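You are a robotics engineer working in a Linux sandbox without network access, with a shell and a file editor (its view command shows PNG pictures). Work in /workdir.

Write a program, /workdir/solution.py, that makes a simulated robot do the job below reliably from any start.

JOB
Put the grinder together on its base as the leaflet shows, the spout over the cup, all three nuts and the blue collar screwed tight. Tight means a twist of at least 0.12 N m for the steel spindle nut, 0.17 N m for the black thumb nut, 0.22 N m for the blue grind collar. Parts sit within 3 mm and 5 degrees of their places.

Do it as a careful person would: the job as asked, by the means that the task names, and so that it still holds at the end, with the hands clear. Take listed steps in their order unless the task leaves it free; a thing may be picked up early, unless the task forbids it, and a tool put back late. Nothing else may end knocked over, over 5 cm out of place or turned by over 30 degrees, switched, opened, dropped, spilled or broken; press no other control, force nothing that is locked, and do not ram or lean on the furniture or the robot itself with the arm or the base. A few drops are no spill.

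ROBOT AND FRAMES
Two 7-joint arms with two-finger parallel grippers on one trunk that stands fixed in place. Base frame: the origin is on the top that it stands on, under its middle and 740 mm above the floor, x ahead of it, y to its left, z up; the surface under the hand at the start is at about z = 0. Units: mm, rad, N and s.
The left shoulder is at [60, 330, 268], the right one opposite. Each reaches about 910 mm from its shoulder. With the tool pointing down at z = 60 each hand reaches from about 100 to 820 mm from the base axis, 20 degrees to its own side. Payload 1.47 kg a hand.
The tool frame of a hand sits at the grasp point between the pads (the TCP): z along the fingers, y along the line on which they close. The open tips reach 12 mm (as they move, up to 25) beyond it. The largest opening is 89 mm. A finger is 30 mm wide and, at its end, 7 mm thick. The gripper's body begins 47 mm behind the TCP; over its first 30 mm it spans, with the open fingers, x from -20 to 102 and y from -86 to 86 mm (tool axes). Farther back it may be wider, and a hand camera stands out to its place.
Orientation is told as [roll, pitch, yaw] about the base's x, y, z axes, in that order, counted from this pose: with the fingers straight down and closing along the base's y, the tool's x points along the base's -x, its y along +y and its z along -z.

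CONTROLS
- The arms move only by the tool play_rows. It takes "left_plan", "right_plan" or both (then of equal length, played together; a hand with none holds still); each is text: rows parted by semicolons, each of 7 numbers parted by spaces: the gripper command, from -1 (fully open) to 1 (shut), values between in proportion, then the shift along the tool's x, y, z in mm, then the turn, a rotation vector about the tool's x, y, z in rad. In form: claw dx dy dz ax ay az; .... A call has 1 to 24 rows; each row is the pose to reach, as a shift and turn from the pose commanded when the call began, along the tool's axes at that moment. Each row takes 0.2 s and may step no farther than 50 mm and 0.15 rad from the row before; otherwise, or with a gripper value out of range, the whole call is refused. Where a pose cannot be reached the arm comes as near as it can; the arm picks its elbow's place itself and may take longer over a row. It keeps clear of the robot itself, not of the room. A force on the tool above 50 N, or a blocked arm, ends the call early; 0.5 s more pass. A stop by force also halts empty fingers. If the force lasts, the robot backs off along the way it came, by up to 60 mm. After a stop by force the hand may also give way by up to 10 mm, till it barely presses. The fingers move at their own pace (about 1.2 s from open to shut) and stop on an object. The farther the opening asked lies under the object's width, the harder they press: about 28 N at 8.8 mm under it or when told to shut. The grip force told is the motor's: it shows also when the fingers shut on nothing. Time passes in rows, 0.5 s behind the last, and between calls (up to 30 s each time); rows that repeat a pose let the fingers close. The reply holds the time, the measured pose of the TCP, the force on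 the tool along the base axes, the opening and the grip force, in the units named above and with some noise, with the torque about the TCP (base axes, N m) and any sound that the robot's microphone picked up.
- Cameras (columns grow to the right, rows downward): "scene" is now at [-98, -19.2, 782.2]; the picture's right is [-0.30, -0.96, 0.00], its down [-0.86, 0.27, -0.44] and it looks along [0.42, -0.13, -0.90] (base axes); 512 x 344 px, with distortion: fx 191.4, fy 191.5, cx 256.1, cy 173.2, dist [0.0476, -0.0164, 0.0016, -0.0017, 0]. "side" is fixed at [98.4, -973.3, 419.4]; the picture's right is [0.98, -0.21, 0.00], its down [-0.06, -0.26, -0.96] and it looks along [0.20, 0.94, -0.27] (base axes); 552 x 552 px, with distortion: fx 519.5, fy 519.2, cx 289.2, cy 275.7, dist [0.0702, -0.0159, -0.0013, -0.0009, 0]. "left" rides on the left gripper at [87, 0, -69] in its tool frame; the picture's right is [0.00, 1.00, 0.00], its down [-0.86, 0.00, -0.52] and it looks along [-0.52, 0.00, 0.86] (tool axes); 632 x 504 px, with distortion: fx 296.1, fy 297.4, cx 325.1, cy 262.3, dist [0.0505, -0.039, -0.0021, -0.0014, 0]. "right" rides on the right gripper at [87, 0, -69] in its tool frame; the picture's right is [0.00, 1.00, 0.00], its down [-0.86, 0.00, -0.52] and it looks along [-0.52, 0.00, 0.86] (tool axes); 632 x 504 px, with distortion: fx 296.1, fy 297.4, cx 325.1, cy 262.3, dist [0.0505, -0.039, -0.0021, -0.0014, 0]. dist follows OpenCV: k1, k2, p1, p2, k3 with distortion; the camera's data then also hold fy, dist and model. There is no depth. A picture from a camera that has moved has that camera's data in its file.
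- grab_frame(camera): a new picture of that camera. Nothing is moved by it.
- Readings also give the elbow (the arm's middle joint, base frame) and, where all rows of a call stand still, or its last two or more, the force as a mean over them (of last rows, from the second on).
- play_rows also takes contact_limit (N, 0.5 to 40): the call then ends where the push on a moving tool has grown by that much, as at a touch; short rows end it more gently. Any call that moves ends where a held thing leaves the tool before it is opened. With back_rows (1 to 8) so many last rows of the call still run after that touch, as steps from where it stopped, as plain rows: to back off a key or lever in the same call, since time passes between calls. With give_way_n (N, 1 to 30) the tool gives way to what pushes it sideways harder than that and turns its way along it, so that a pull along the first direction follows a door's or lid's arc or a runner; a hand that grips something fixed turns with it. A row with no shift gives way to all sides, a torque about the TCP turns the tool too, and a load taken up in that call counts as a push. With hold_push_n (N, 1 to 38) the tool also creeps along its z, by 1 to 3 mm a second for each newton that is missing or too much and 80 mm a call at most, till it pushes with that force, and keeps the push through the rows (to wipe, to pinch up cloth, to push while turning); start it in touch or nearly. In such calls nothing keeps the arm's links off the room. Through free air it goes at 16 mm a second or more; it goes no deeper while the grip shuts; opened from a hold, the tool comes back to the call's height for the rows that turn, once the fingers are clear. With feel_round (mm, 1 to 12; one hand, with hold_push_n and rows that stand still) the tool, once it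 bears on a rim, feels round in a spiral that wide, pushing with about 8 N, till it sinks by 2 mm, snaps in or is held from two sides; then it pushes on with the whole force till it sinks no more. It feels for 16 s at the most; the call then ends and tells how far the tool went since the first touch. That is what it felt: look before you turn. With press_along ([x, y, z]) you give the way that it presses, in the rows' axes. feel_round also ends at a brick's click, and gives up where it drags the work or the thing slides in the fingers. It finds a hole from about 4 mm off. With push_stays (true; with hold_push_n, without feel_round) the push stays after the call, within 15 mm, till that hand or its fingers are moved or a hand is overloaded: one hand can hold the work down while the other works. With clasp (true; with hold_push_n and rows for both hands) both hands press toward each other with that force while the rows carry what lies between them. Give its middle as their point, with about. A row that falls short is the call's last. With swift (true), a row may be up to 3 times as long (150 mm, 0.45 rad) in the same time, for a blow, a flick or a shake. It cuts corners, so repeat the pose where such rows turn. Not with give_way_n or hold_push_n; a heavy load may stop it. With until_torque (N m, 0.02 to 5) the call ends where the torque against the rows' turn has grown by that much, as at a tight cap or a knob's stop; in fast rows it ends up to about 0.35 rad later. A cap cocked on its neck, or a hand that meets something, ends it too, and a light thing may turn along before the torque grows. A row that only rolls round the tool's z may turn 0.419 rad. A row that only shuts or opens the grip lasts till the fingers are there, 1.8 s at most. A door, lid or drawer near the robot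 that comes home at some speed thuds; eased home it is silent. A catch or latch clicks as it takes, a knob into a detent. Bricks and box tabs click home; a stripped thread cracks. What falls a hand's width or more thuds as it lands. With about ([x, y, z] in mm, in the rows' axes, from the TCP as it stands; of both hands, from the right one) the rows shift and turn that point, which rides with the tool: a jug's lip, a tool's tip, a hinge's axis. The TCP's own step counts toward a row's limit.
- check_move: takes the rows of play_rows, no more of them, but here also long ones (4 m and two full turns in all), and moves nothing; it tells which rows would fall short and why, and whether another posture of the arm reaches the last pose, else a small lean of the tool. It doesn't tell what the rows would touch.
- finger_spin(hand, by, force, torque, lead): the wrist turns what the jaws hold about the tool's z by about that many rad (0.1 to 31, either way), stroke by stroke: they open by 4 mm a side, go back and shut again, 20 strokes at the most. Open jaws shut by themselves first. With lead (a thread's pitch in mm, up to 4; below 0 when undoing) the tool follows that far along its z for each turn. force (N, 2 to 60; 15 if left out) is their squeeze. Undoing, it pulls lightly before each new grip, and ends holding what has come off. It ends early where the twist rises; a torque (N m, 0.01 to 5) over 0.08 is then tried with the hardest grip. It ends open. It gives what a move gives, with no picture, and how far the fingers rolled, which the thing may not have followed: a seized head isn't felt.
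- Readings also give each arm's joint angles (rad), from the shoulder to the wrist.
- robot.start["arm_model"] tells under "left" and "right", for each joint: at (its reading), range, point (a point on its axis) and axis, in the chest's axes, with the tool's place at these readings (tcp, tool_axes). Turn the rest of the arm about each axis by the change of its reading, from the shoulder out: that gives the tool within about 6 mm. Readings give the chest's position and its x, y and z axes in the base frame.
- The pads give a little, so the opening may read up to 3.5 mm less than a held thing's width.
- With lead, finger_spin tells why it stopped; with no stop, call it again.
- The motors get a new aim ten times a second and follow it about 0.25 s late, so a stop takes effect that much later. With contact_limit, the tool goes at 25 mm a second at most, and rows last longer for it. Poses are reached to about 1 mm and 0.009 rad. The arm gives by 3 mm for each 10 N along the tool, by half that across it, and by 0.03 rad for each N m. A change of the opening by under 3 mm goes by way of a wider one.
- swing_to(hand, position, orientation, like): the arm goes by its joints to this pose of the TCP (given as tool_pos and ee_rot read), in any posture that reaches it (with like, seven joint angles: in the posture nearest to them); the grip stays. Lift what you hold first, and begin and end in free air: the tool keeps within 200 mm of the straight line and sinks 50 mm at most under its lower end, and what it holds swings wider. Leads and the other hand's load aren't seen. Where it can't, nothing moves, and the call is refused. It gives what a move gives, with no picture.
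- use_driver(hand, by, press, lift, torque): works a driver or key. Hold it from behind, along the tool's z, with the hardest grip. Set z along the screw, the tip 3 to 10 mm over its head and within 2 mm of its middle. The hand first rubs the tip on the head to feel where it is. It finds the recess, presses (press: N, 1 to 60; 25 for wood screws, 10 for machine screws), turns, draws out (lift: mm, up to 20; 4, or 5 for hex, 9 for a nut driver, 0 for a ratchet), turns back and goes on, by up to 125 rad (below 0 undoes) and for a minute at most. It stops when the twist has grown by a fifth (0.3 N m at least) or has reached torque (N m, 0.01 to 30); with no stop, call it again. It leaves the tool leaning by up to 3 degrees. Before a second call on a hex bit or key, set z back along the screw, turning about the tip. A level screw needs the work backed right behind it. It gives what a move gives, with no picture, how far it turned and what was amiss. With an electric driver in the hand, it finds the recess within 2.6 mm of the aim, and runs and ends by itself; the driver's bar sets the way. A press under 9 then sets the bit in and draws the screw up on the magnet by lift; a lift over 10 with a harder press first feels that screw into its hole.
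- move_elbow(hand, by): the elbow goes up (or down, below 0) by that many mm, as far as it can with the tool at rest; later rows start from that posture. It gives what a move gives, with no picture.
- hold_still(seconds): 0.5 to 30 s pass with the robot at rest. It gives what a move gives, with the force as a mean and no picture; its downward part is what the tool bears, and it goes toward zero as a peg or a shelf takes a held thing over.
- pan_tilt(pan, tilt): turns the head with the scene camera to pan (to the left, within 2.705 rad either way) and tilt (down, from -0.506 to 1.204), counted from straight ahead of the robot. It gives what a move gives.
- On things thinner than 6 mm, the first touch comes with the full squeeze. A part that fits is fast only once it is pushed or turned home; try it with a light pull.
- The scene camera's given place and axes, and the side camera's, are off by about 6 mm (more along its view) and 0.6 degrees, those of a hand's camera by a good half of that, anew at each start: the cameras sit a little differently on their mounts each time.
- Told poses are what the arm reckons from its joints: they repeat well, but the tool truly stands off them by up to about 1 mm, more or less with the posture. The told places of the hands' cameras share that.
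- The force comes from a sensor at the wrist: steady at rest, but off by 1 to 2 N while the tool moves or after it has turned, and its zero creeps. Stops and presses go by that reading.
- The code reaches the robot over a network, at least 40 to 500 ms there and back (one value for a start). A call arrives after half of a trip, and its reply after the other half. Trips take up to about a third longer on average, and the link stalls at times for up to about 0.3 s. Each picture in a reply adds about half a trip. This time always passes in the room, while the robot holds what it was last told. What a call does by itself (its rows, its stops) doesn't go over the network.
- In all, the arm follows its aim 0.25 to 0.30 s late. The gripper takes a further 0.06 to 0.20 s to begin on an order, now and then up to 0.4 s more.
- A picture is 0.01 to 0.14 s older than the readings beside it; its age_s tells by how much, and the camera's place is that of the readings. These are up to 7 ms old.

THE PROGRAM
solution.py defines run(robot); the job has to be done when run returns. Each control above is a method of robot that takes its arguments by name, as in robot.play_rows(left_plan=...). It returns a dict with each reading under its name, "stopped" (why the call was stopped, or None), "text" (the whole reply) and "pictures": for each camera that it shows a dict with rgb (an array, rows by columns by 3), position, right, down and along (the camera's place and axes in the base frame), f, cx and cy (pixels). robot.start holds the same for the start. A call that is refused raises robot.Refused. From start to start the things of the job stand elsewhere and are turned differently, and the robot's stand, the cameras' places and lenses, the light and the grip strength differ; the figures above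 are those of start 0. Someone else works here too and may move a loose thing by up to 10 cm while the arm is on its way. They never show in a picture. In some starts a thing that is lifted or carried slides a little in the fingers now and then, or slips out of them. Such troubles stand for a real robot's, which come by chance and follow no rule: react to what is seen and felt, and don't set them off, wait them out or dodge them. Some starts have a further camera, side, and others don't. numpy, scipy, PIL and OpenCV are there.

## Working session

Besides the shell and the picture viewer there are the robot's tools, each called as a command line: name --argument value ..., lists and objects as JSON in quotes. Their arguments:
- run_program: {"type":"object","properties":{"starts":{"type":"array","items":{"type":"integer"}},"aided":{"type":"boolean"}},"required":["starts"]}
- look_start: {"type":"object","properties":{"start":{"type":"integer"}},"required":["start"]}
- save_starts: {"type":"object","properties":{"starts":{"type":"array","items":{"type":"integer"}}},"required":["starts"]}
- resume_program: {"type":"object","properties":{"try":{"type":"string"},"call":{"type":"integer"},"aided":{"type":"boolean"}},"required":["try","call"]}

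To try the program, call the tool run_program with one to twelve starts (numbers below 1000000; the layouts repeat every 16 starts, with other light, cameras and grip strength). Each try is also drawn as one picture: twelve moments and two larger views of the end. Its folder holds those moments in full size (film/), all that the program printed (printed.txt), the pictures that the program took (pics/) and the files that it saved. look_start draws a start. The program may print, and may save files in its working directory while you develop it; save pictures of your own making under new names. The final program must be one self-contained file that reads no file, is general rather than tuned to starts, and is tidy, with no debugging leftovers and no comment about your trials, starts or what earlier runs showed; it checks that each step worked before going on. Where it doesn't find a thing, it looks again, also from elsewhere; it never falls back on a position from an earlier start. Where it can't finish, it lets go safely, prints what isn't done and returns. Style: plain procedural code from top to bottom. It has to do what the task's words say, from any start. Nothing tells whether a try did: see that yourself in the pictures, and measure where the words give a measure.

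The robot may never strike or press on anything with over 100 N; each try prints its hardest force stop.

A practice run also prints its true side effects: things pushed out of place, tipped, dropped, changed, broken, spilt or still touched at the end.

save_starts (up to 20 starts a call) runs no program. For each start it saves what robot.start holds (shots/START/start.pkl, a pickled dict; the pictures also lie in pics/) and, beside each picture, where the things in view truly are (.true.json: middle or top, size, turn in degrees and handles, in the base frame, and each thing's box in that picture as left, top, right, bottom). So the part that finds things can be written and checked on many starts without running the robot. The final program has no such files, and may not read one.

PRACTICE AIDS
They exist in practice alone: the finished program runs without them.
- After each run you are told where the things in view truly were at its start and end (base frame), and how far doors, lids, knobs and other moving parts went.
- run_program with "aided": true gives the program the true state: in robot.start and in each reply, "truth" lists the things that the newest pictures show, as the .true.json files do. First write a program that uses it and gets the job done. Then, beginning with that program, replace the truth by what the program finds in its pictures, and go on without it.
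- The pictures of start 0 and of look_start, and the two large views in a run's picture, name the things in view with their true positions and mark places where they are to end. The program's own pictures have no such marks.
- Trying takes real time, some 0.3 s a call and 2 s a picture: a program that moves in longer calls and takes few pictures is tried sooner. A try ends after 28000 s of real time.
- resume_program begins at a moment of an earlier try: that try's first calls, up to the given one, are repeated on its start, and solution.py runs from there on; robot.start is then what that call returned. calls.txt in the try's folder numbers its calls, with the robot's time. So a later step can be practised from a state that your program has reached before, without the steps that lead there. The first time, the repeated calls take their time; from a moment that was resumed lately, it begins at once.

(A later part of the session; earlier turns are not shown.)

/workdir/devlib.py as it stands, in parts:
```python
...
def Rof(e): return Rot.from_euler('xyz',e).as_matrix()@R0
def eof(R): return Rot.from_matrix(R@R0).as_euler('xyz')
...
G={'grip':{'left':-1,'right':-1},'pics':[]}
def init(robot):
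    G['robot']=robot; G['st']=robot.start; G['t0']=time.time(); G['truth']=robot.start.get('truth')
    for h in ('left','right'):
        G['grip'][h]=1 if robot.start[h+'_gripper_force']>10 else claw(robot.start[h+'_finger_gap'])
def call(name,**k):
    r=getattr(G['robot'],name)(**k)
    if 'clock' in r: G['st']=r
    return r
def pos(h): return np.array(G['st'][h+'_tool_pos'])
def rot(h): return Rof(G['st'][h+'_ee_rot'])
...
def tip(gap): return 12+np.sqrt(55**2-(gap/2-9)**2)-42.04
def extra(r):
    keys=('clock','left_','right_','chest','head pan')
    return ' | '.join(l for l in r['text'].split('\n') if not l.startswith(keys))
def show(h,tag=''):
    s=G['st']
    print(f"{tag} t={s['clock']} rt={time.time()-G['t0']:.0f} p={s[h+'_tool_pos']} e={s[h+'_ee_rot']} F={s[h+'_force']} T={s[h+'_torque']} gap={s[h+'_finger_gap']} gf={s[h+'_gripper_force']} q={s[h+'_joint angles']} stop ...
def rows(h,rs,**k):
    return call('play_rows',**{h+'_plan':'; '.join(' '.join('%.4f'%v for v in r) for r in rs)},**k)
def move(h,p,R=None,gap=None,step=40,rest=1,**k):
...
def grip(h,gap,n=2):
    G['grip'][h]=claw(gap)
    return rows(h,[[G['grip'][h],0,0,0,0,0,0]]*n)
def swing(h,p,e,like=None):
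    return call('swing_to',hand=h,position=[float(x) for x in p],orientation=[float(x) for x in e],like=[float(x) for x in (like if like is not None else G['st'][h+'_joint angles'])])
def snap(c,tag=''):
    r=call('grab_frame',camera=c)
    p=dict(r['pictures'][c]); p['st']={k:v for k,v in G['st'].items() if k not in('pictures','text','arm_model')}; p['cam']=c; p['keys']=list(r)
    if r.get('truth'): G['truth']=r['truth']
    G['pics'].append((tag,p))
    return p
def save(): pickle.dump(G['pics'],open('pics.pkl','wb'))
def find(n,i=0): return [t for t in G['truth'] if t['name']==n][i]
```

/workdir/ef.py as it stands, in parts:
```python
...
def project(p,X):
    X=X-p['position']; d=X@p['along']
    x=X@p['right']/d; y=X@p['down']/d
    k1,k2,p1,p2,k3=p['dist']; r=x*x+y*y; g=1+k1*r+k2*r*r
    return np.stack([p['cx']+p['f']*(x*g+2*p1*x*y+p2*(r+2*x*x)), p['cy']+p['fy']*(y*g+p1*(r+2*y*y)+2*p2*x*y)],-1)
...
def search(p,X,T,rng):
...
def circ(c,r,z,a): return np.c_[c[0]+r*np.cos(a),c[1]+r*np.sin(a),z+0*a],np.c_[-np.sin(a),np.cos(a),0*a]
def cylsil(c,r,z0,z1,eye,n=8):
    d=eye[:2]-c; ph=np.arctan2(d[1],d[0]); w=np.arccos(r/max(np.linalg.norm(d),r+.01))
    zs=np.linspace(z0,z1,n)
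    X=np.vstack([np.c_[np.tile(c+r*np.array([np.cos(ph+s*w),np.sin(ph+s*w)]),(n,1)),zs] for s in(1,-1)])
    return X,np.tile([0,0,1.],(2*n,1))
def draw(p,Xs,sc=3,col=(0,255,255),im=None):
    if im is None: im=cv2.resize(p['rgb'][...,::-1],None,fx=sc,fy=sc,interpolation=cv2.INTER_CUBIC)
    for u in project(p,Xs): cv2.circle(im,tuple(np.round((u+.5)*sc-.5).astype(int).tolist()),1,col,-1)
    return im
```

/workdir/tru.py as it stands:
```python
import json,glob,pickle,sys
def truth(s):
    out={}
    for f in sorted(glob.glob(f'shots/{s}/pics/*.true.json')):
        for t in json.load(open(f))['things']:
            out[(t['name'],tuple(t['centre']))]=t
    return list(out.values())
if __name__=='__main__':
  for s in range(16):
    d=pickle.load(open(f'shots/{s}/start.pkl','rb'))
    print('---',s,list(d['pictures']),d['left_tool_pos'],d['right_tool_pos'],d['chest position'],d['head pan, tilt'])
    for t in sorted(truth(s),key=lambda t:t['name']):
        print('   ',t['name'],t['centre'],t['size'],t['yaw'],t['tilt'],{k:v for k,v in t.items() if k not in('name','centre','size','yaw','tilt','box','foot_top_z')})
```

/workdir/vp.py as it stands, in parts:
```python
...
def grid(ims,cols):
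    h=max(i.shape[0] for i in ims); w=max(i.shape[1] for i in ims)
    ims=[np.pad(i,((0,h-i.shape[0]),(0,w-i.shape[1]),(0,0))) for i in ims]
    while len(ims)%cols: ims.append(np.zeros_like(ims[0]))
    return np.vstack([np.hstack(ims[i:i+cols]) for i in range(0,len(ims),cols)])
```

View /workdir/v/a.png

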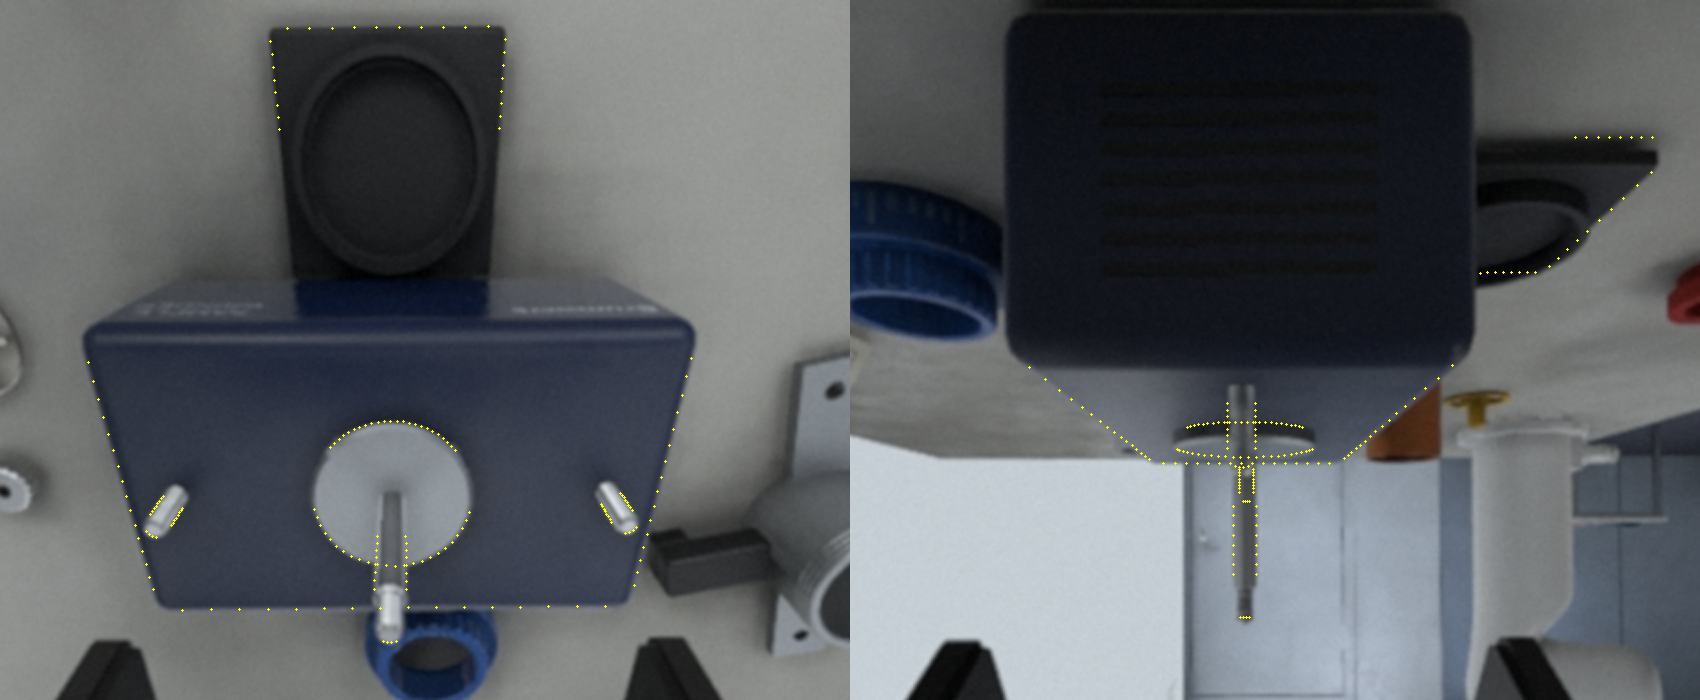

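```bash
cd /workdir; cat >> devlib.py <<'E'
def check(h,poses):
    c=rot(h); p0=pos(h)
    rs=[[G['grip'][h],*(c.T@(np.array(p,float)-p0)),*Rot.from_matrix(c.T@R).as_rotvec()] for p,R in poses]
    return call('check_move',**{h+'_plan':'; '.join(' '.join('%.4f'%v for v in r) for r in rs)})['text']
E
cat > exp.py <<'E'
def run(robot):
    init(robot); h='right'
    swing('left',[300,600,350],[0,0,0.5]); 
    S=np.array([60,-330.]); az=-0.3; u=np.array([np.cos(az),np.sin(az)])
    grip(h,40)
    for rel in (np.pi,np.pi/2,-np.pi/2):
        yaw=az+rel
        swing(h,[*(S+330*u),100],[0,0,yaw],like=[az,-0.2,0,2.5,0,0.8,(np.pi-rel+np.pi)%(2*np.pi)-np.pi]); show(h,f'rel {rel}')
        for tilt in (0,0.25,0.5,0.75):
            R=Rot.from_rotvec(tilt*np.array([-u[1],u[0],0])).as_matrix()@Rof([0,0,yaw])
            for r in (70,100,125,150,175,200):
                print(rel,tilt,r,check(h,[([*(S+330*u),26],R),([*(S+r*u),26],R)]))
    for r in (680,700,720,740):
        print(r,check(h,[([*(S+r*u),26],Rof([0,0,yaw]))]))
        print(r,'high',check(h,[([*(S+r*u),180],Rof([0,0,yaw]))]))
E
cat devlib.py exp.py > solution.py; python3 - <<'E'
import pickle,numpy as np
from tru import truth
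for s in range(16):
    out=[]
    for t in truth(s):
        c=np.array(t['centre'][:2]); a=np.linalg.norm(c-[60,330]); b=np.linalg.norm(c-[60,-330])
        if t['name']!='leaflet' and (min(a,b)<200 or min(a,b)>600 or np.linalg.norm(c)<150): out.append(f"{t['name'].split()[-1]}{c.astype(int).tolist()} L{a:.0f} R{b:.0f}")
    print(s,'; '.join(out))
E
```

```text
0 burr[190, -183] L529 R196; hopper[226, -349] L699 R167; guard[163, 180] L182 R520; lid[32, -178] L509 R155; nut[126, -168] L502 R175
1 wheel[192, -248] L593 R155; worm[197, -354] L698 R139; seal[142, -27] L366 R314; nut[110, -223] L555 R118
2 bush[114, 140] L198 R473; wheel[21, 135] L199 R467; housing[729, 158] L691 R828; lid[143, 204] L151 R540
3 bush[71, 226] L105 R556; burr[134, 166] L180 R501; seal[184, 315] L125 R657; hopper[97, 58] L275 R390; collar[101, -36] L368 R297
4 cup[112, -20] L354 R314; bush[127, -200] L534 R146; burr[192, -304] L648 R135; worm[652, -193] L790 R608; seal[74, 116] L214 R446; nut[183, -192] L536 R185
5 wheel[177, -308] L649 R119; guard[115, 179] L161 R512; nut[230, 336] L170 R687
6 bush[218, -325] L674 R158; wheel[206, -408] L752 R166; worm[157, -292] L630 R104; burr[183, 284] L131 R626
7 cup[241, -303] L658 R183; lid[160, -435] L772 R145; nut[208, 237] L175 R586
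8 collar[89, -141] L472 R191
9 cup[221, 344] L162 R693; burr[170, -173] L515 R192
10 cup[195, 416] L160 R758; burr[63, -164] L494 R166; burr[140, 49] L292 R387; guard[187, 184] L194 R529; nut[250, -327] L684 R190; nut[183, 335] L123 R676
11 bush[192, -190] L536 R192; hopper[166, -470] L807 R176; nut[247, -372] L726 R192
12 wheel[130, 35] L303 R372; seal[251, 331] L191 R688; guard[25, 221] L114 R552; lid[184, -449] L789 R172; nut[185, -324] L666 R125
13 burr[71, 176] L154 R506; hopper[145, -437] L772 R137
14 bush[55, -403] L733 R73; worm[117, -244] L577 R103; nut[134, -159] L495 R186
15 cup[84, 142] L190 R473; bush[210, -340] L687 R150; worm[233, -281] L635 R180; lid[148, -178] L516 R176
```

run_program --starts '[14]'

```text
start 14: the program ran to its end; ended at 19 s after 85 calls; force stops 0; side effects: none; picture: runs/005_start14/film.png
truly, at the start (base frame, mm): copper grounds cup middle [188.0, 84.0, 29.0], turned 144.0 degrees; brass bush middle [55.0, -403.0, 4.0], turned 151.0 degrees; white sweeper wheel middle [435.0, -332.0, 5.0], turned 81.0 degrees; cone burr middle [465.0, -241.0, 9.0], turned 31.0 degrees; green feed worm middle [117.0, -244.0, 6.0], turned -91.0 degrees; burr housing middle [458.0, -2.0, 28.0], turned 91.0 degrees; grey ring burr middle [315.0, 2.0, 19.0], turned -44.0 degrees; red throat seal middle [326.0, 101.0, 8.0], turned -162.0 degrees; clear bean hopper middle [228.0, -588.0, 34.0], turned 16.0 degrees; yellow finger guard middle [453.0, 148.0, 13.0], turned -171.0 degrees; black hopper lid middle [451.0, -550.0, 13.0], turned 38.0 degrees; steel spindle nut middle [134.0, -159.0, 7.0], turned 79.0 degrees; black thumb nut middle [467.0, -141.0, 8.0], turned -74.0 degrees; black thumb nut middle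 [189.0, -98.0, 8.0], turned -23.0 degrees; blue grind collar middle [282.0, -391.0, 16.0], turned 151.0 degrees; grinder base middle [315.0, -200.0, 72.0], turned -90.0 degrees
truly, at the end (base frame, mm): copper grounds cup middle [188.0, 84.0, 29.0], turned 144.0 degrees; brass bush middle [55.0, -403.0, 4.0], turned 151.0 degrees; white sweeper wheel middle [435.0, -332.0, 5.0], turned 81.0 degrees; cone burr middle [465.0, -241.0, 9.0], turned 31.0 degrees; green feed worm middle [117.0, -244.0, 6.0], turned -91.0 degrees; burr housing middle [458.0, -2.0, 28.0], turned 91.0 degrees; grey ring burr middle [315.0, 2.0, 19.0], turned -44.0 degrees; red throat seal middle [326.0, 101.0, 8.0], turned -162.0 degrees; clear bean hopper middle [228.0, -588.0, 34.0], turned 16.0 degrees; yellow finger guard middle [453.0, 148.0, 13.0], turned -171.0 degrees; black hopper lid middle [451.0, -550.0, 13.0], turned 38.0 degrees; steel spindle nut middle [134.0, -159.0, 7.0], turned 79.0 degrees; black thumb nut middle [467.0, -141.0, 8.0], turned -74.0 degrees; black thumb nut middle [189.0, -98.0, 8.0], turned -23.0 degrees; blue grind collar middle [282.0, -391.0, 16.0], turned 151.0 degrees; grinder base middle [315.0, -200.0, 72.0], turned -90.0 degrees
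oulder); short by 43.0 mm and 0.0 rad; no clear posture reaches the last pose from here)
-1.5707963267948966 0.25 125 right hand would fall short: row 2 (row 2: joint 4 at its end (1 is at the shoulder); short by 18.0 mm and 0.0 rad; no clear posture reaches the last pose from here; it does with the tool turned by [0.07, 0.244, 0.0] rad about the base axes)
-1.5707963267948966 0.25 150 every row is in reach
-1.5707963267948966 0.25 175 every row is in reach
-1.5707963267948966 0.25 200 every row is in reach
-1.5707963267948966 0.5 70 right hand would fall short: row 2 (row 2: the arm would meet the robot's body; short by 49.0 mm and 0.0 rad; no clear posture reaches the last pose from here)
-1.5707963267948966 0.5 100 right hand would fall short: row 2 (row 2: the arm would meet the robot's body; short by 19.0 mm and 0.0 rad; no clear posture reaches the last pose from here)
-1.5707963267948966 0.5 125 every row is in reach
-1.5707963267948966 0.5 150 every row is in reach
-1.5707963267948966 0.5 175 every row is in reach
-1.5707963267948966 0.5 200 every row is in reach
-1.5707963267948966 0.75 70 right hand would fall short: row 2 (row 2: the arm would meet the robot's body; short by 50.0 mm and 0.0 rad; no clear posture reaches the last pose from here)
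-1.5707963267948966 0.75 100 right hand would fall short: row 2 (row 2: the arm would meet the robot's body; short by 20.0 mm and 0.0 rad; no clear posture reaches the last pose from here)
-1.5707963267948966 0.75 125 every row is in reach
-1.5707963267948966 0.75 150 every row is in reach
-1.5707963267948966 0.75 175 every row is in reach
-1.5707963267948966 0.75 200 every row is in reach
680 every row is in reach
680 high every row is in reach
700 every row is in reach
700 high every row is in reach
720 every row is in reach
720 high right hand would fall short: row 1 (row 1: the arm is stretched; short by 15.0 mm and 0.0 rad; no clear posture reaches the last pose from here; it does with the tool turned by [-0.07, -0.244, 0.0] rad about the base axes)
740 right hand would fall short: row 1 (row 1: the arm is stretched; short by 16.0 mm and 0.0 rad; no clear posture reaches the last pose from here; it does with the tool turned by [-0.07, -0.244, 0.0] rad about the base axes)
740 high right hand would fall short: row 1 (row 1: the arm is stretched; short by 34.0 mm and 0.0 rad; no clear posture reaches the last pose from here; it does with the tool turned by [0.244, -0.471, 0.0] rad about the base axes)
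```

```bash
cd /workdir; sed -e 's/right hand would fall short: //; s/(1 is at the shoulder)//; s/no clear posture reaches the last pose from here/NOPOST/; s/ about the base axes//; s/1.5707963267948966/90/; s/3.141592653589793/180/' runs/005*/printed.txt | cut -c1-170 | grep -v "175 every\|200 every" | head -52; python3 - <<'E'
import pickle,cv2,numpy as np
from ef import *
d=pickle.load(open('shots/14/start.pkl','rb'))['pictures']
ims=[]
for c in ('side','scene'):
    p=d[c]; im=draw(p,np.array([[55,-403,20.],[117,-244,25]]),2,(0,0,255)); ims.append(im)
cv2.imwrite('v/a.png',grid([ims[0][400:],ims[1]],2))
E
```

```text
rel 180 t=7.3 rt=5 p=[374.7, -427.6, 99.5] e=[-0.004, 0.0, 2.841] F=[-4.7, -2.0, 3.0] T=[0.43, -0.73, 0.08] gap=40.3 gf=0.0 q=[-0.276, -0.25, -0.026, 2.714, -0.005, 0.677
180 0 70 row 2 (row 2: the arm would meet the robot's body; short by 119.0 mm and 0.0 rad; NOPOST)
180 0 100 row 2 (row 2: joint 4 at its end ; short by 81.0 mm and 0.0 rad; NOPOST; it does with the tool turned by [-0.244, 0.471, 0.0] rad)
180 0 125 row 2 (row 2: the arm would meet the robot's body; short by 72.0 mm and 0.0 rad; NOPOST; it does with the tool turned by [-0.122, 0.227, 0.0] rad)
180 0 150 row 2 (row 2: the arm would meet the robot's body; short by 45.0 mm and 0.0 rad; another posture of the arm reaches the last pose)
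180 0 175 row 2 (row 2: the arm would meet the robot's body; short by 10.0 mm and 0.0 rad; another posture of the arm reaches the last pose)
180 0.25 70 row 2 (row 2: the arm would meet the robot's body; short by 47.0 mm and 0.0 rad; NOPOST)
180 0.25 100 row 2 (row 2: the arm would meet the robot's body; short by 17.0 mm and 0.0 rad; NOPOST; it does with the tool turned by [-0.122, 0.227, 0.052] rad)
180 0.25 125 every row is in reach
180 0.25 150 every row is in reach
180 0.5 70 row 2 (row 2: the arm would meet the robot's body; short by 26.0 mm and 0.0 rad; NOPOST)
180 0.5 100 every row is in reach
180 0.5 125 every row is in reach
180 0.5 150 every row is in reach
180 0.75 70 row 2 (row 2: the arm would meet the robot's body; short by 27.0 mm and 0.0 rad; NOPOST)
180 0.75 100 every row is in reach
180 0.75 125 every row is in reach
180 0.75 150 every row is in reach
rel 90 t=11.4 rt=13 p=[374.8, -427.5, 99.5] e=[-0.005, -0.002, 1.271] F=[-2.7, -1.5, 1.7] T=[0.31, -0.44, 0.06] gap=40.3 gf=0.0 q=[-0.476, -0.257, 0.185, 2.717, 0.079, 0.
90 0 70 row 2 (row 2: the arm would meet the robot's body; short by 119.0 mm and 0.0 rad; NOPOST)
90 0 100 row 2 (row 2: the arm would meet the robot's body; short by 92.0 mm and 0.0 rad; NOPOST)
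90 0 125 row 2 (row 2: the arm would meet the robot's body; short by 62.0 mm and 0.0 rad; NOPOST; it does with the tool turned by [0.157, 0.506, 0.0] rad)
90 0 150 row 2 (row 2: joint 4 at its end ; short by 34.0 mm and 0.0 rad; NOPOST; it does with the tool turned by [-0.122, 0.227, 0.0] rad)
90 0 175 row 2 (row 2: the arm would meet the robot's body; short by 8.0 mm and 0.0 rad; another posture of the arm reaches the last pose)
90 0.25 70 row 2 (row 2: the arm would meet the robot's body; short by 72.0 mm and 0.0 rad; NOPOST)
90 0.25 100 row 2 (row 2: the arm would meet the robot's body; short by 42.0 mm and 0.0 rad; NOPOST)
90 0.25 125 row 2 (row 2: the arm would meet the robot's body; short by 17.0 mm and 0.0 rad; NOPOST; it does with the tool turned by [-0.122, 0.227, 0.052] rad)
90 0.25 150 every row is in reach
90 0.5 70 row 2 (row 2: the arm would meet the robot's body; short by 50.0 mm and 0.0 rad; NOPOST)
90 0.5 100 row 2 (row 2: the arm would meet the robot's body; short by 20.0 mm and 0.0 rad; NOPOST)
90 0.5 125 every row is in reach
90 0.5 150 every row is in reach
90 0.75 70 row 2 (row 2: the arm would meet the robot's body; short by 50.0 mm and 0.0 rad; NOPOST)
90 0.75 100 row 2 (row 2: the arm would meet the robot's body; short by 20.0 mm and 0.0 rad; NOPOST)
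90 0.75 125 every row is in reach
90 0.75 150 every row is in reach
rel -90 t=17.2 rt=24 p=[374.7, -427.4, 99.3] e=[-0.002, -0.002, -1.873] F=[-3.4, -1.7, 2.5] T=[0.37, -0.54, 0.07] gap=40.3 gf=0.0 q=[-0.161, -0.25, -0.145, 2.712, -0.059,
-90 0 70 row 2 (row 2: joint 4 at its end ; short by 108.0 mm and 0.0 rad; NOPOST)
-90 0 100 row 2 (row 2: joint 4 at its end ; short by 81.0 mm and 0.0 rad; NOPOST)
-90 0 125 row 2 (row 2: the arm would meet the robot's body; short by 72.0 mm and 0.0 rad; NOPOST; it does with the tool turned by [0.157, 0.506, 0.0] rad)
-90 0 150 row 2 (row 2: the arm would meet the robot's body; short by 34.0 mm and 0.0 rad; NOPOST; it does with the tool turned by [0.07, 0.244, 0.0] rad)
-90 0 175 row 2 (row 2: the arm would meet the robot's body; short by 10.0 mm and 0.0 rad; another posture of the arm reaches the last pose)
-90 0.25 70 row 2 (row 2: joint 4 at its end ; short by 73.0 mm and 0.0 rad; NOPOST)
-90 0.25 100 row 2 (row 2: joint 4 at its end ; short by 43.0 mm and 0.0 rad; NOPOST)
-90 0.25 125 row 2 (row 2: joint 4 at its end ; short by 18.0 mm and 0.0 rad; NOPOST; it does with the tool turned by [0.07, 0.244, 0.0] rad)
-90 0.25 150 every row is in reach
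-90 0.5 70 row 2 (row 2: the arm would meet the robot's body; short by 49.0 mm and 0.0 rad; NOPOST)
-90 0.5 100 row 2 (row 2: the arm would meet the robot's body; short by 19.0 mm and 0.0 rad; NOPOST)
-90 0.5 125 every row is in reach
-90 0.5 150 every row is in reach
-90 0.75 70 row 2 (row 2: the arm would meet the robot's body; short by 50.0 mm and 0.0 rad; NOPOST)
-90 0.75 100 row 2 (row 2: the arm would meet the robot's body; short by 20.0 mm and 0.0 rad; NOPOST)
```

View /workdir/v/a.png

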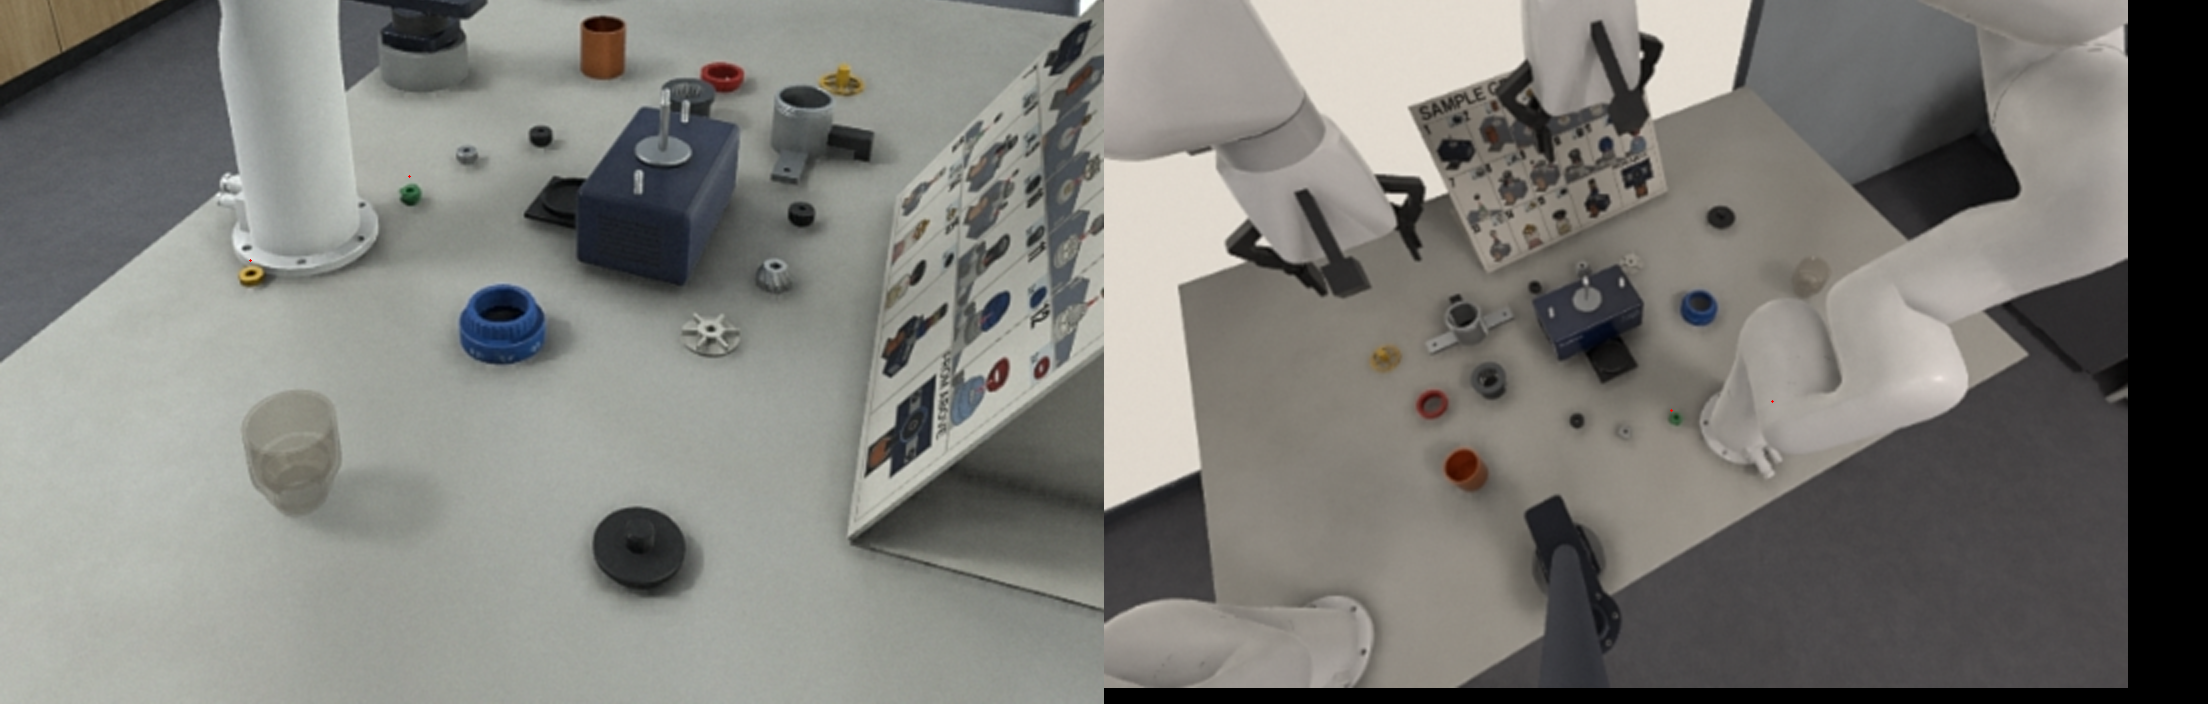

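```bash
cd /workdir; cat >> devlib.py <<'E'
import cv2
from scipy.optimize import least_squares
SH={'left':np.array([60,330.]),'right':np.array([60,-330.])}
def wrap(a): return (a+np.pi)%(2*np.pi)-np.pi
def azim(h,p): d=np.array(p[:2])-SH[h]; return np.arctan2(d[1],d[0])
def like(h,p,yaw):
    s=1 if h=='right' else -1; az=azim(h,p); r=np.linalg.norm(np.array(p[:2])-SH[h])
    return [s*az,np.interp(r,[150,370,700],[-.8,-.25,1.0]),0,np.interp(r,[150,370,700],[2.9,2.4,.9]),0,1.0,wrap(s*(az-yaw)-np.pi)]
def goto(h,p,yaw,R=None):
    return swing(h,p,[0,0,wrap(yaw)] if R is None else eof(R),like(h,p,yaw))
def Rc(p): return Rot.from_matrix(np.c_[p['right'],p['down'],p['along']]).as_matrix()
def fix(p,m):
    R=Rc(p); q=dict(p); q['position']=p['position']+R@m[:3]; R=R@Rot.from_rotvec(m[3:6]).as_matrix()
    q['right'],q['down'],q['along']=R.T; return q
E
sed -n '2,27p' ef.py | sed '$d' >> devlib.py; tail -3 devlib.py; cat >> devlib.py <<'E'
def basemodel(b,p):
    R=Rot.from_euler('z',b[2]).as_matrix(); o=np.array([b[0],b[1],0]); eye=R.T@(p['position']-o)
    E=[]; ph=np.arctan2(eye[1],eye[0]); a=np.linspace(-1.1,1.1,24)
    E.append(circ((0,0),23.8,84,ph+np.pi+a*1.3)); E.append(circ((0,0),23.8,80,ph+a*.8))
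    for s in(1,-1):
        c=np.array([0,s*66]); E.append(cylsil(c,3.1,84,94,eye))
    E.append(cylsil(np.zeros(2),3.9,104,125,eye))
    X=np.vstack([e[0] for e in E]); T=np.vstack([e[1] for e in E])
    return X@R.T+o,T@R.T
def calib(P,b):
    x=np.r_[np.zeros(6),b]
    for rng in(10,6,4,3,2,2):
        obs=[]
        for p in P:
            q=fix(p,x[:6]); obs.append(search(q,*basemodel(x[6:],q),rng))
        def res(x):
            out=[]
            for p,(u,n,ok) in zip(P,obs):
                q=fix(p,x[:6]); X,T=basemodel(x[6:],q); out.append(((project(q,X)-u)*n).sum(1)[ok])
            return np.r_[np.concatenate(out),x[:6]/np.r_[3,3,3,.005,.005,.005]]
        r=least_squares(res,x,loss='cauchy',f_scale=rng/5,x_scale='jac',max_nfev=15); x=r.x
    print('calib',np.median(abs(r.fun)),x*[1,1,1,1e3,1e3,1e3,1,1,57.3])
    return x
def fine(h,p,R,n=2,tol=.35):
    for i in range(n+1):
        move(h,p,R)
        if np.linalg.norm((pos(h)-p)[:2])<tol: break
def brief(h,tag):
    s=G['st']; print(f"{tag} t={s['clock']} p={s[h+'_tool_pos']} F={s[h+'_force']} T={s[h+'_torque']} gap={s[h+'_finger_gap']} gf={s[h+'_gripper_force']} ::",' | '.join(l[:260] for l in extra(s).split(' | ') if 'joints allow' not in l))
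def D(y): return Rof([0,0,y])
def pick(h,name,yaw,dia,tipz,i=0):
    c=np.array(find(name,i)['centre']); grip(h,min(88,dia+16))
    goto(h,[c[0],c[1],200],yaw); snap(h,'hi '+name)
    c=np.array(min((t for t in G['truth'] if t['name']==name),key=lambda t:np.linalg.norm(t['centre']-c))['centre'])
    move(h,np.array([c[0],c[1],110])-D(yaw)@[60,0,0],D(yaw)); snap(h,'mid '+name)
    z=tipz+tip(dia)
    move(h,[c[0],c[1],110],D(yaw))
    fine(h,[c[0],c[1],z+12],D(yaw)); move(h,[c[0],c[1],z],D(yaw),step=5,contact_limit=4); brief(h,'at '+name); snap(h,'low '+name)
    grip(h,0); brief(h,'shut'); snap(h,'shut '+name)
    G['pickz']=pos(h)[2]
    move(h,[c[0],c[1],215],D(yaw)); brief(h,'lifted'); snap(h,'held '+name)
def down(h,xy,z,R,lim=5):
    move(h,[*xy,z],R,step=5,contact_limit=lim); brief(h,'down'); print('   foot z',pos(h)[2]-G['pickz'])
def park(h):
    p=pos(h); move(h,[p[0],p[1],max(p[2],300)]); goto(h,[330,SH[h][1]*1.5,330],np.sign(SH[h][1])*-1.5)
E
cat > exp.py <<'E'
def run(robot):
    init(robot)
    B={}
    park('left')
    for h in ('right','left'):
        P=[]; az=azim(h,[350,-100])
        for k,(a,z,o) in enumerate(((-1.6,175,0),(0,175,0),(1.6,175,0),(0,230,70))):
            y=az+np.pi+a
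            goto(h,np.array([350,-100,z])-D(y)@[o,0,0],y); call('hold_still',seconds=.5); P.append(snap(h,'cal'))
        B[h]=calib(P,[350,-100,0])[6:]
        if h=='right': park(h)
    h='left'
    pick(h,'copper grounds cup',azim(h,[183,170])+np.pi,52,38)
    goto(h,[265,-100,200],0); xy=B[h][:2]+[-85,0]
    fine(h,[*xy,G['pickz']+25],D(0)); snap(h,'over cup'); down(h,xy,G['pickz'],D(0)); grip(h,64); snap(h,'placed cup'); park(h)
    h='right'; yb=azim(h,[350,-100])+np.pi; xy=B[h][:2]
    for name,dia,tipz,foot,dy in (('brass bush',20,1.5,84,0),('white sweeper wheel',46,1.5,92,0),('cone burr',32,1.5,102,0),('green feed worm',21,2,120,0)):
        c=find(name)['centre']
        pick(h,name,azim(h,c)+np.pi,dia,tipz)
        goto(h,[*xy,215],yb); fine(h,[*xy,G['pickz']+148],D(yb)); snap(h,'over '+name)
        down(h,xy,G['pickz']+foot-3,D(yb))
        if pos(h)[2]-G['pickz']>foot+3:
            rows(h,[[1,0,0,0,0,0,0]]*2,hold_push_n=8,feel_round=4); brief(h,'feel'); print('   foot z',pos(h)[2]-G['pickz'])
            down(h,pos(h)[:2],G['pickz']+foot-3,D(yb))
        snap(h,'seated '+name)
        grip(h,dia+12); move(h,[*xy,200],D(yb)); snap(h,'placed '+name)
        save()
    pick(h,'steel spindle nut',azim(h,[362,-422])+np.pi,21,2)
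    goto(h,[*xy,215],yb); fine(h,[*xy,G['pickz']+148],D(yb)); snap(h,'over nut')
    down(h,xy,G['pickz']+125,D(yb),3)
    save()
E
cat devlib.py exp.py > solution.py; python3 -c "import solution"
```

```text
    zs=np.linspace(z0,z1,n)
    X=np.vstack([np.c_[np.tile(c+r*np.array([np.cos(ph+s*w),np.sin(ph+s*w)]),(n,1)),zs] for s in(1,-1)])
    return X,np.tile([0,0,1.],(2*n,1))
```

run_program --starts '[8]' --aided true

```text
start 8: the program ran to its end; ended at 210 s after 172 calls; force stops 0; side effects: grinder nut is still touched; picture: runs/006_start8/film.png
truly, at the start (base frame, mm): copper grounds cup middle [183.0, 170.0, 29.0], turned 3.0 degrees; brass bush middle [452.0, -83.0, 4.0], turned -176.0 degrees; white sweeper wheel middle [336.0, -272.0, 5.0], turned 86.0 degrees; cone burr middle [271.0, -296.0, 9.0], turned -93.0 degrees; green feed worm middle [378.0, -362.0, 6.0], turned -39.0 degrees; burr housing middle [451.0, 119.0, 28.0], turned 72.0 degrees; grey ring burr middle [299.0, 95.0, 19.0], turned -68.0 degrees; red throat seal middle [348.0, 339.0, 8.0], turned 82.0 degrees; clear bean hopper middle [411.0, -518.0, 34.0], turned 138.0 degrees; yellow finger guard middle [201.0, 79.0, 13.0], turned 107.0 degrees; black hopper lid middle [250.0, -441.0, 13.0], turned 117.0 degrees; steel spindle nut middle [362.0, -422.0, 7.0], turned -169.0 degrees; black thumb nut middle [243.0, 214.0, 8.0], turned 141.0 degrees; black thumb nut middle [299.0, 175.0, 8.0], turned -18.0 degrees; blue grind collar middle [89.0, -141.0, 16.0], turned -54.0 degrees; grinder base middle [315.0, -100.0, 72.0], turned -90.0 degrees
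truly, at the end (base frame, mm): copper grounds cup middle [267.0, -100.0, 38.0], turned -124.0 degrees; brass bush middle [350.0, -100.0, 88.0], turned -170.0 degrees; white sweeper wheel middle [350.0, -100.0, 97.0], turned 113.0 degrees; cone burr middle [350.0, -100.0, 111.0], turned -64.0 degrees; green feed worm middle [350.0, -100.0, 126.0], turned 6.0 degrees; burr housing middle [451.0, 119.0, 28.0], turned 72.0 degrees; grey ring burr middle [299.0, 95.0, 19.0], turned -68.0 degrees; red throat seal middle [348.0, 339.0, 8.0], turned 82.0 degrees; clear bean hopper middle [411.0, -518.0, 34.0], turned 138.0 degrees; yellow finger guard middle [201.0, 79.0, 13.0], turned 107.0 degrees; black hopper lid middle [250.0, -441.0, 13.0], turned 117.0 degrees; steel spindle nut middle [351.0, -100.0, 148.0], turned -114.0 degrees; black thumb nut middle [243.0, 214.0, 8.0], turned 141.0 degrees; black thumb nut middle [299.0, 175.0, 8.0], turned -18.0 degrees; blue grind collar middle [89.0, -141.0, 16.0], turned -54.0 degrees; grinder base middle [315.0, -100.0, 72.0], turned -90.0 degrees
as much as was asked; the commanded pose now lies on the row's line, as far along as the tool got
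   foot z 83.69999999999999
at white sweeper wheel t=122.6 p=[336.0, -272.4, 24.1] F=[0.0, 0.3, 0.1] T=[-0.05, 0.01, 0.01] gap=61.9 gf=0.0 :: 
shut t=124.4 p=[336.0, -272.4, 24.2] F=[0.2, 0.1, 0.4] T=[-0.02, 0.02, 0.01] gap=44.5 gf=27.0 :: 
lifted t=126.3 p=[335.4, -271.8, 215.1] F=[-0.1, 0.2, 0.2] T=[-0.04, 0.0, 0.0] gap=44.5 gf=27.4 :: 
down t=135.1 p=[350.3, -100.7, 116.2] F=[0.2, 0.7, 0.6] T=[0.01, 0.01, 0.01] gap=44.5 gf=26.9 :: stopped in row 13 (right hand): the force on the tool changed by as much as was asked; the commanded pose now lies on the row's line, as far along as the tool got
   foot z 92.0
at cone burr t=149.4 p=[270.7, -295.8, 26.2] F=[0.0, 0.0, -0.2] T=[0.01, 0.0, 0.0] gap=47.5 gf=0.0 :: 
shut t=151.3 p=[270.7, -295.8, 26.2] F=[-0.4, -0.4, 0.2] T=[0.02, -0.03, 0.0] gap=31.1 gf=27.8 :: 
lifted t=153.3 p=[271.0, -295.6, 214.7] F=[0.0, 0.0, -1.5] T=[-0.01, 0.01, -0.01] gap=31.1 gf=28.0 :: 
down t=161.6 p=[350.9, -100.4, 128.0] F=[-0.5, -0.4, 0.4] T=[0.05, -0.03, 0.0] gap=31.1 gf=28.2 :: stopped in row 11 (right hand): the force on the tool changed by as much as was asked; the commanded pose now lies on the row's line, as far along as the tool got
   foot z 101.8
at green feed worm t=175.2 p=[378.1, -361.7, 26.4] F=[0.0, 0.0, -0.1] T=[0.01, -0.01, 0.0] gap=36.7 gf=0.1 :: 
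shut t=177.0 p=[378.1, -361.8, 26.5] F=[0.0, 0.2, -0.3] T=[-0.03, 0.0, 0.0] gap=20.9 gf=27.9 :: 
lifted t=179.0 p=[377.9, -362.8, 214.8] F=[-0.2, -0.2, -0.3] T=[0.04, -0.04, -0.01] gap=20.9 gf=27.8 :: 
down t=186.8 p=[350.1, -100.6, 146.3] F=[-0.1, -0.2, 0.7] T=[0.01, 0.01, 0.0] gap=20.9 gf=28.0 :: stopped in row 8 (right hand): the force on the tool changed by as much as was asked; the commanded pose now lies on the row's line, as far along as the tool got
   foot z 119.80000000000001
at steel spindle nut t=200.6 p=[362.1, -421.2, 27.1] F=[0.2, 0.1, -0.2] T=[-0.01, 0.03, 0.01] gap=36.7 gf=0.1 :: 
shut t=202.3 p=[362.0, -421.1, 27.1] F=[0.1, 0.2, 0.0] T=[-0.01, 0.02, 0.0] gap=20.9 gf=27.8 :: 
lifted t=204.3 p=[362.9, -422.0, 214.8] F=[0.1, -0.1, -0.5] T=[0.02, 0.02, 0.0] gap=20.9 gf=28.1 :: 
down t=209.8 p=[350.8, -100.0, 168.3] F=[0.4, -0.1, 0.0] T=[0.0, 0.08, -0.01] gap=20.9 gf=28.3 :: stopped in row 4 (right hand): the force on the tool changed by as much as was asked; the commanded pose now lies on the row's line, as far along as the tool got
   foot z 141.20000000000002
```

```bash
cd /workdir; cat runs/006*/printed.txt | head -c 5000
```

```text
calib 0.2887878943802787 [   2.57   -1.55    1.59  -12.71    1.42    5.3   349.96 -101.2    -0.3 ]
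calib 0.25072973203729 [ -1.04  -0.73  -0.6    2.74   0.77  -7.82 349.07 -99.71  -0.04]
at copper grounds cup t=56.8 p=[182.5, 169.9, 60.0] F=[-0.4, -0.3, 0.0] T=[0.04, -0.07, 0.01] gap=68.0 gf=0.1 :: 
shut t=58.5 p=[182.5, 169.8, 60.1] F=[-0.4, -0.2, 0.3] T=[0.05, -0.07, -0.01] gap=51.1 gf=27.1 :: 
lifted t=60.3 p=[182.7, 170.5, 214.9] F=[-0.2, 0.2, -0.9] T=[-0.03, -0.03, 0.0] gap=51.1 gf=27.6 :: 
down t=69.7 p=[264.9, -99.9, 73.6] F=[1.4, -0.1, -0.1] T=[-0.02, -0.07, -0.01] gap=51.1 gf=27.6 :: stopped in row 5 (left hand): the force on the tool changed by as much as was asked; the commanded pose now lies on the row's line, as far along as the tool got
   foot z 13.499999999999993
at brass bush t=88.6 p=[451.9, -83.0, 26.5] F=[-0.2, -0.3, 0.1] T=[0.04, -0.04, 0.0] gap=36.4 gf=0.1 :: 
shut t=90.3 p=[451.8, -83.0, 26.4] F=[-0.4, -0.2, 0.2] T=[0.01, -0.05, 0.0] gap=20.0 gf=27.9 :: 
lifted t=92.3 p=[451.3, -82.4, 215.5] F=[0.0, -0.2, -0.2] T=[0.03, -0.01, 0.01] gap=20.0 gf=28.0 :: 
down t=100.2 p=[350.0, -100.6, 122.0] F=[0.3, 1.7, -0.9] T=[0.03, -0.02, 0.0] gap=20.0 gf=27.5 :: stopped in row 13 (right hand): the force on the tool changed by as much as was asked; the commanded pose now lies on the row's line, as far along as the tool got
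   foot z 95.6
feel t=107.2 p=[349.7, -99.9, 110.2] F=[0.1, 0.0, 0.5] T=[-0.06, 0.01, -0.01] gap=20.0 gf=27.6 :: the right tool went since the first touch: [-0.6, 0.8, -0.3] | stopped in row 2 (right hand): it sank and bears again, or is held from two sides; the commanded pose is now the measured one
   foot z 83.80000000000001
down t=108.3 p=[349.8, -99.7, 110.1] F=[0.0, -0.3, 0.3] T=[0.0, 0.04, 0.0] gap=20.0 gf=27.7 :: stopped in row 2 (right hand): the force on the tool changed by as much as was asked; the commanded pose now lies on the row's line, as far along as the tool got
   foot z 83.69999999999999
at white sweeper wheel t=122.6 p=[336.0, -272.4, 24.1] F=[0.0, 0.3, 0.1] T=[-0.05, 0.01, 0.01] gap=61.9 gf=0.0 :: 
shut t=124.4 p=[336.0, -272.4, 24.2] F=[0.2, 0.1, 0.4] T=[-0.02, 0.02, 0.01] gap=44.5 gf=27.0 :: 
lifted t=126.3 p=[335.4, -271.8, 215.1] F=[-0.1, 0.2, 0.2] T=[-0.04, 0.0, 0.0] gap=44.5 gf=27.4 :: 
down t=135.1 p=[350.3, -100.7, 116.2] F=[0.2, 0.7, 0.6] T=[0.01, 0.01, 0.01] gap=44.5 gf=26.9 :: stopped in row 13 (right hand): the force on the tool changed by as much as was asked; the commanded pose now lies on the row's line, as far along as the tool got
   foot z 92.0
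at cone burr t=149.4 p=[270.7, -295.8, 26.2] F=[0.0, 0.0, -0.2] T=[0.01, 0.0, 0.0] gap=47.5 gf=0.0 :: 
shut t=151.3 p=[270.7, -295.8, 26.2] F=[-0.4, -0.4, 0.2] T=[0.02, -0.03, 0.0] gap=31.1 gf=27.8 :: 
lifted t=153.3 p=[271.0, -295.6, 214.7] F=[0.0, 0.0, -1.5] T=[-0.01, 0.01, -0.01] gap=31.1 gf=28.0 :: 
down t=161.6 p=[350.9, -100.4, 128.0] F=[-0.5, -0.4, 0.4] T=[0.05, -0.03, 0.0] gap=31.1 gf=28.2 :: stopped in row 11 (right hand): the force on the tool changed by as much as was asked; the commanded pose now lies on the row's line, as far along as the tool got
   foot z 101.8
at green feed worm t=175.2 p=[378.1, -361.7, 26.4] F=[0.0, 0.0, -0.1] T=[0.01, -0.01, 0.0] gap=36.7 gf=0.1 :: 
shut t=177.0 p=[378.1, -361.8, 26.5] F=[0.0, 0.2, -0.3] T=[-0.03, 0.0, 0.0] gap=20.9 gf=27.9 :: 
lifted t=179.0 p=[377.9, -362.8, 214.8] F=[-0.2, -0.2, -0.3] T=[0.04, -0.04, -0.01] gap=20.9 gf=27.8 :: 
down t=186.8 p=[350.1, -100.6, 146.3] F=[-0.1, -0.2, 0.7] T=[0.01, 0.01, 0.0] gap=20.9 gf=28.0 :: stopped in row 8 (right hand): the force on the tool changed by as much as was asked; the commanded pose now lies on the row's line, as far along as the tool got
   foot z 119.80000000000001
at steel spindle nut t=200.6 p=[362.1, -421.2, 27.1] F=[0.2, 0.1, -0.2] T=[-0.01, 0.03, 0.01] gap=36.7 gf=0.1 :: 
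shut t=202.3 p=[362.0, -421.1, 27.1] F=[0.1, 0.2, 0.0] T=[-0.01, 0.02, 0.0] gap=20.9 gf=27.8 :: 
lifted t=204.3 p=[362.9, -422.0, 214.8] F=[0.1, -0.1, -0.5] T=[0.02, 0.02, 0.0] gap=20.9 gf=28.1 :: 
down t=209.8 p=[350.8, -100.0, 168.3] F=[0.4, -0.1, 0.0] T=[0.0, 0.08, -0.01] gap=20.9 gf=28.3 :: stopped in row 4 (right hand): the force on the tool changed by as much as was asked; the commanded pose now lies on the row's line, as far along as the tool got
   foot z 141.20000000000002
```

```bash
cd /workdir; tail -3 runs/006*/calls.txt; cat > exp.py <<'E'
def run(robot):
    init(robot); h='right'; G['pickz']=27.1
    show(h,'resume')
    rows(h,[[1,0,0,0,0,0,0]]*3,hold_push_n=4); brief(h,'push'); print('   foot z',pos(h)[2]-G['pickz'])
    snap(h,'nut on')
    for i in range(5):
        call('finger_spin',hand=h,by=6.0 if i==0 else 25,force=15,torque=0.17,lead=1.0); show(h,'spin'); print('   foot z',pos(h)[2]-G['pickz'])
        snap(h,'nut spun'); print([t for t in G['truth'] if 'steel' in t['name']])
        if G['st']['stopped']: break
    print({k:v for k,v in G['st'].items() if not k.startswith(('left','pictures','truth','text'))})
    save()
E
cat devlib.py exp.py > solution.py
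```

```text
170 208.3 s play_rows
171 208.4 s grab_frame
172 209.8 s play_rows
```

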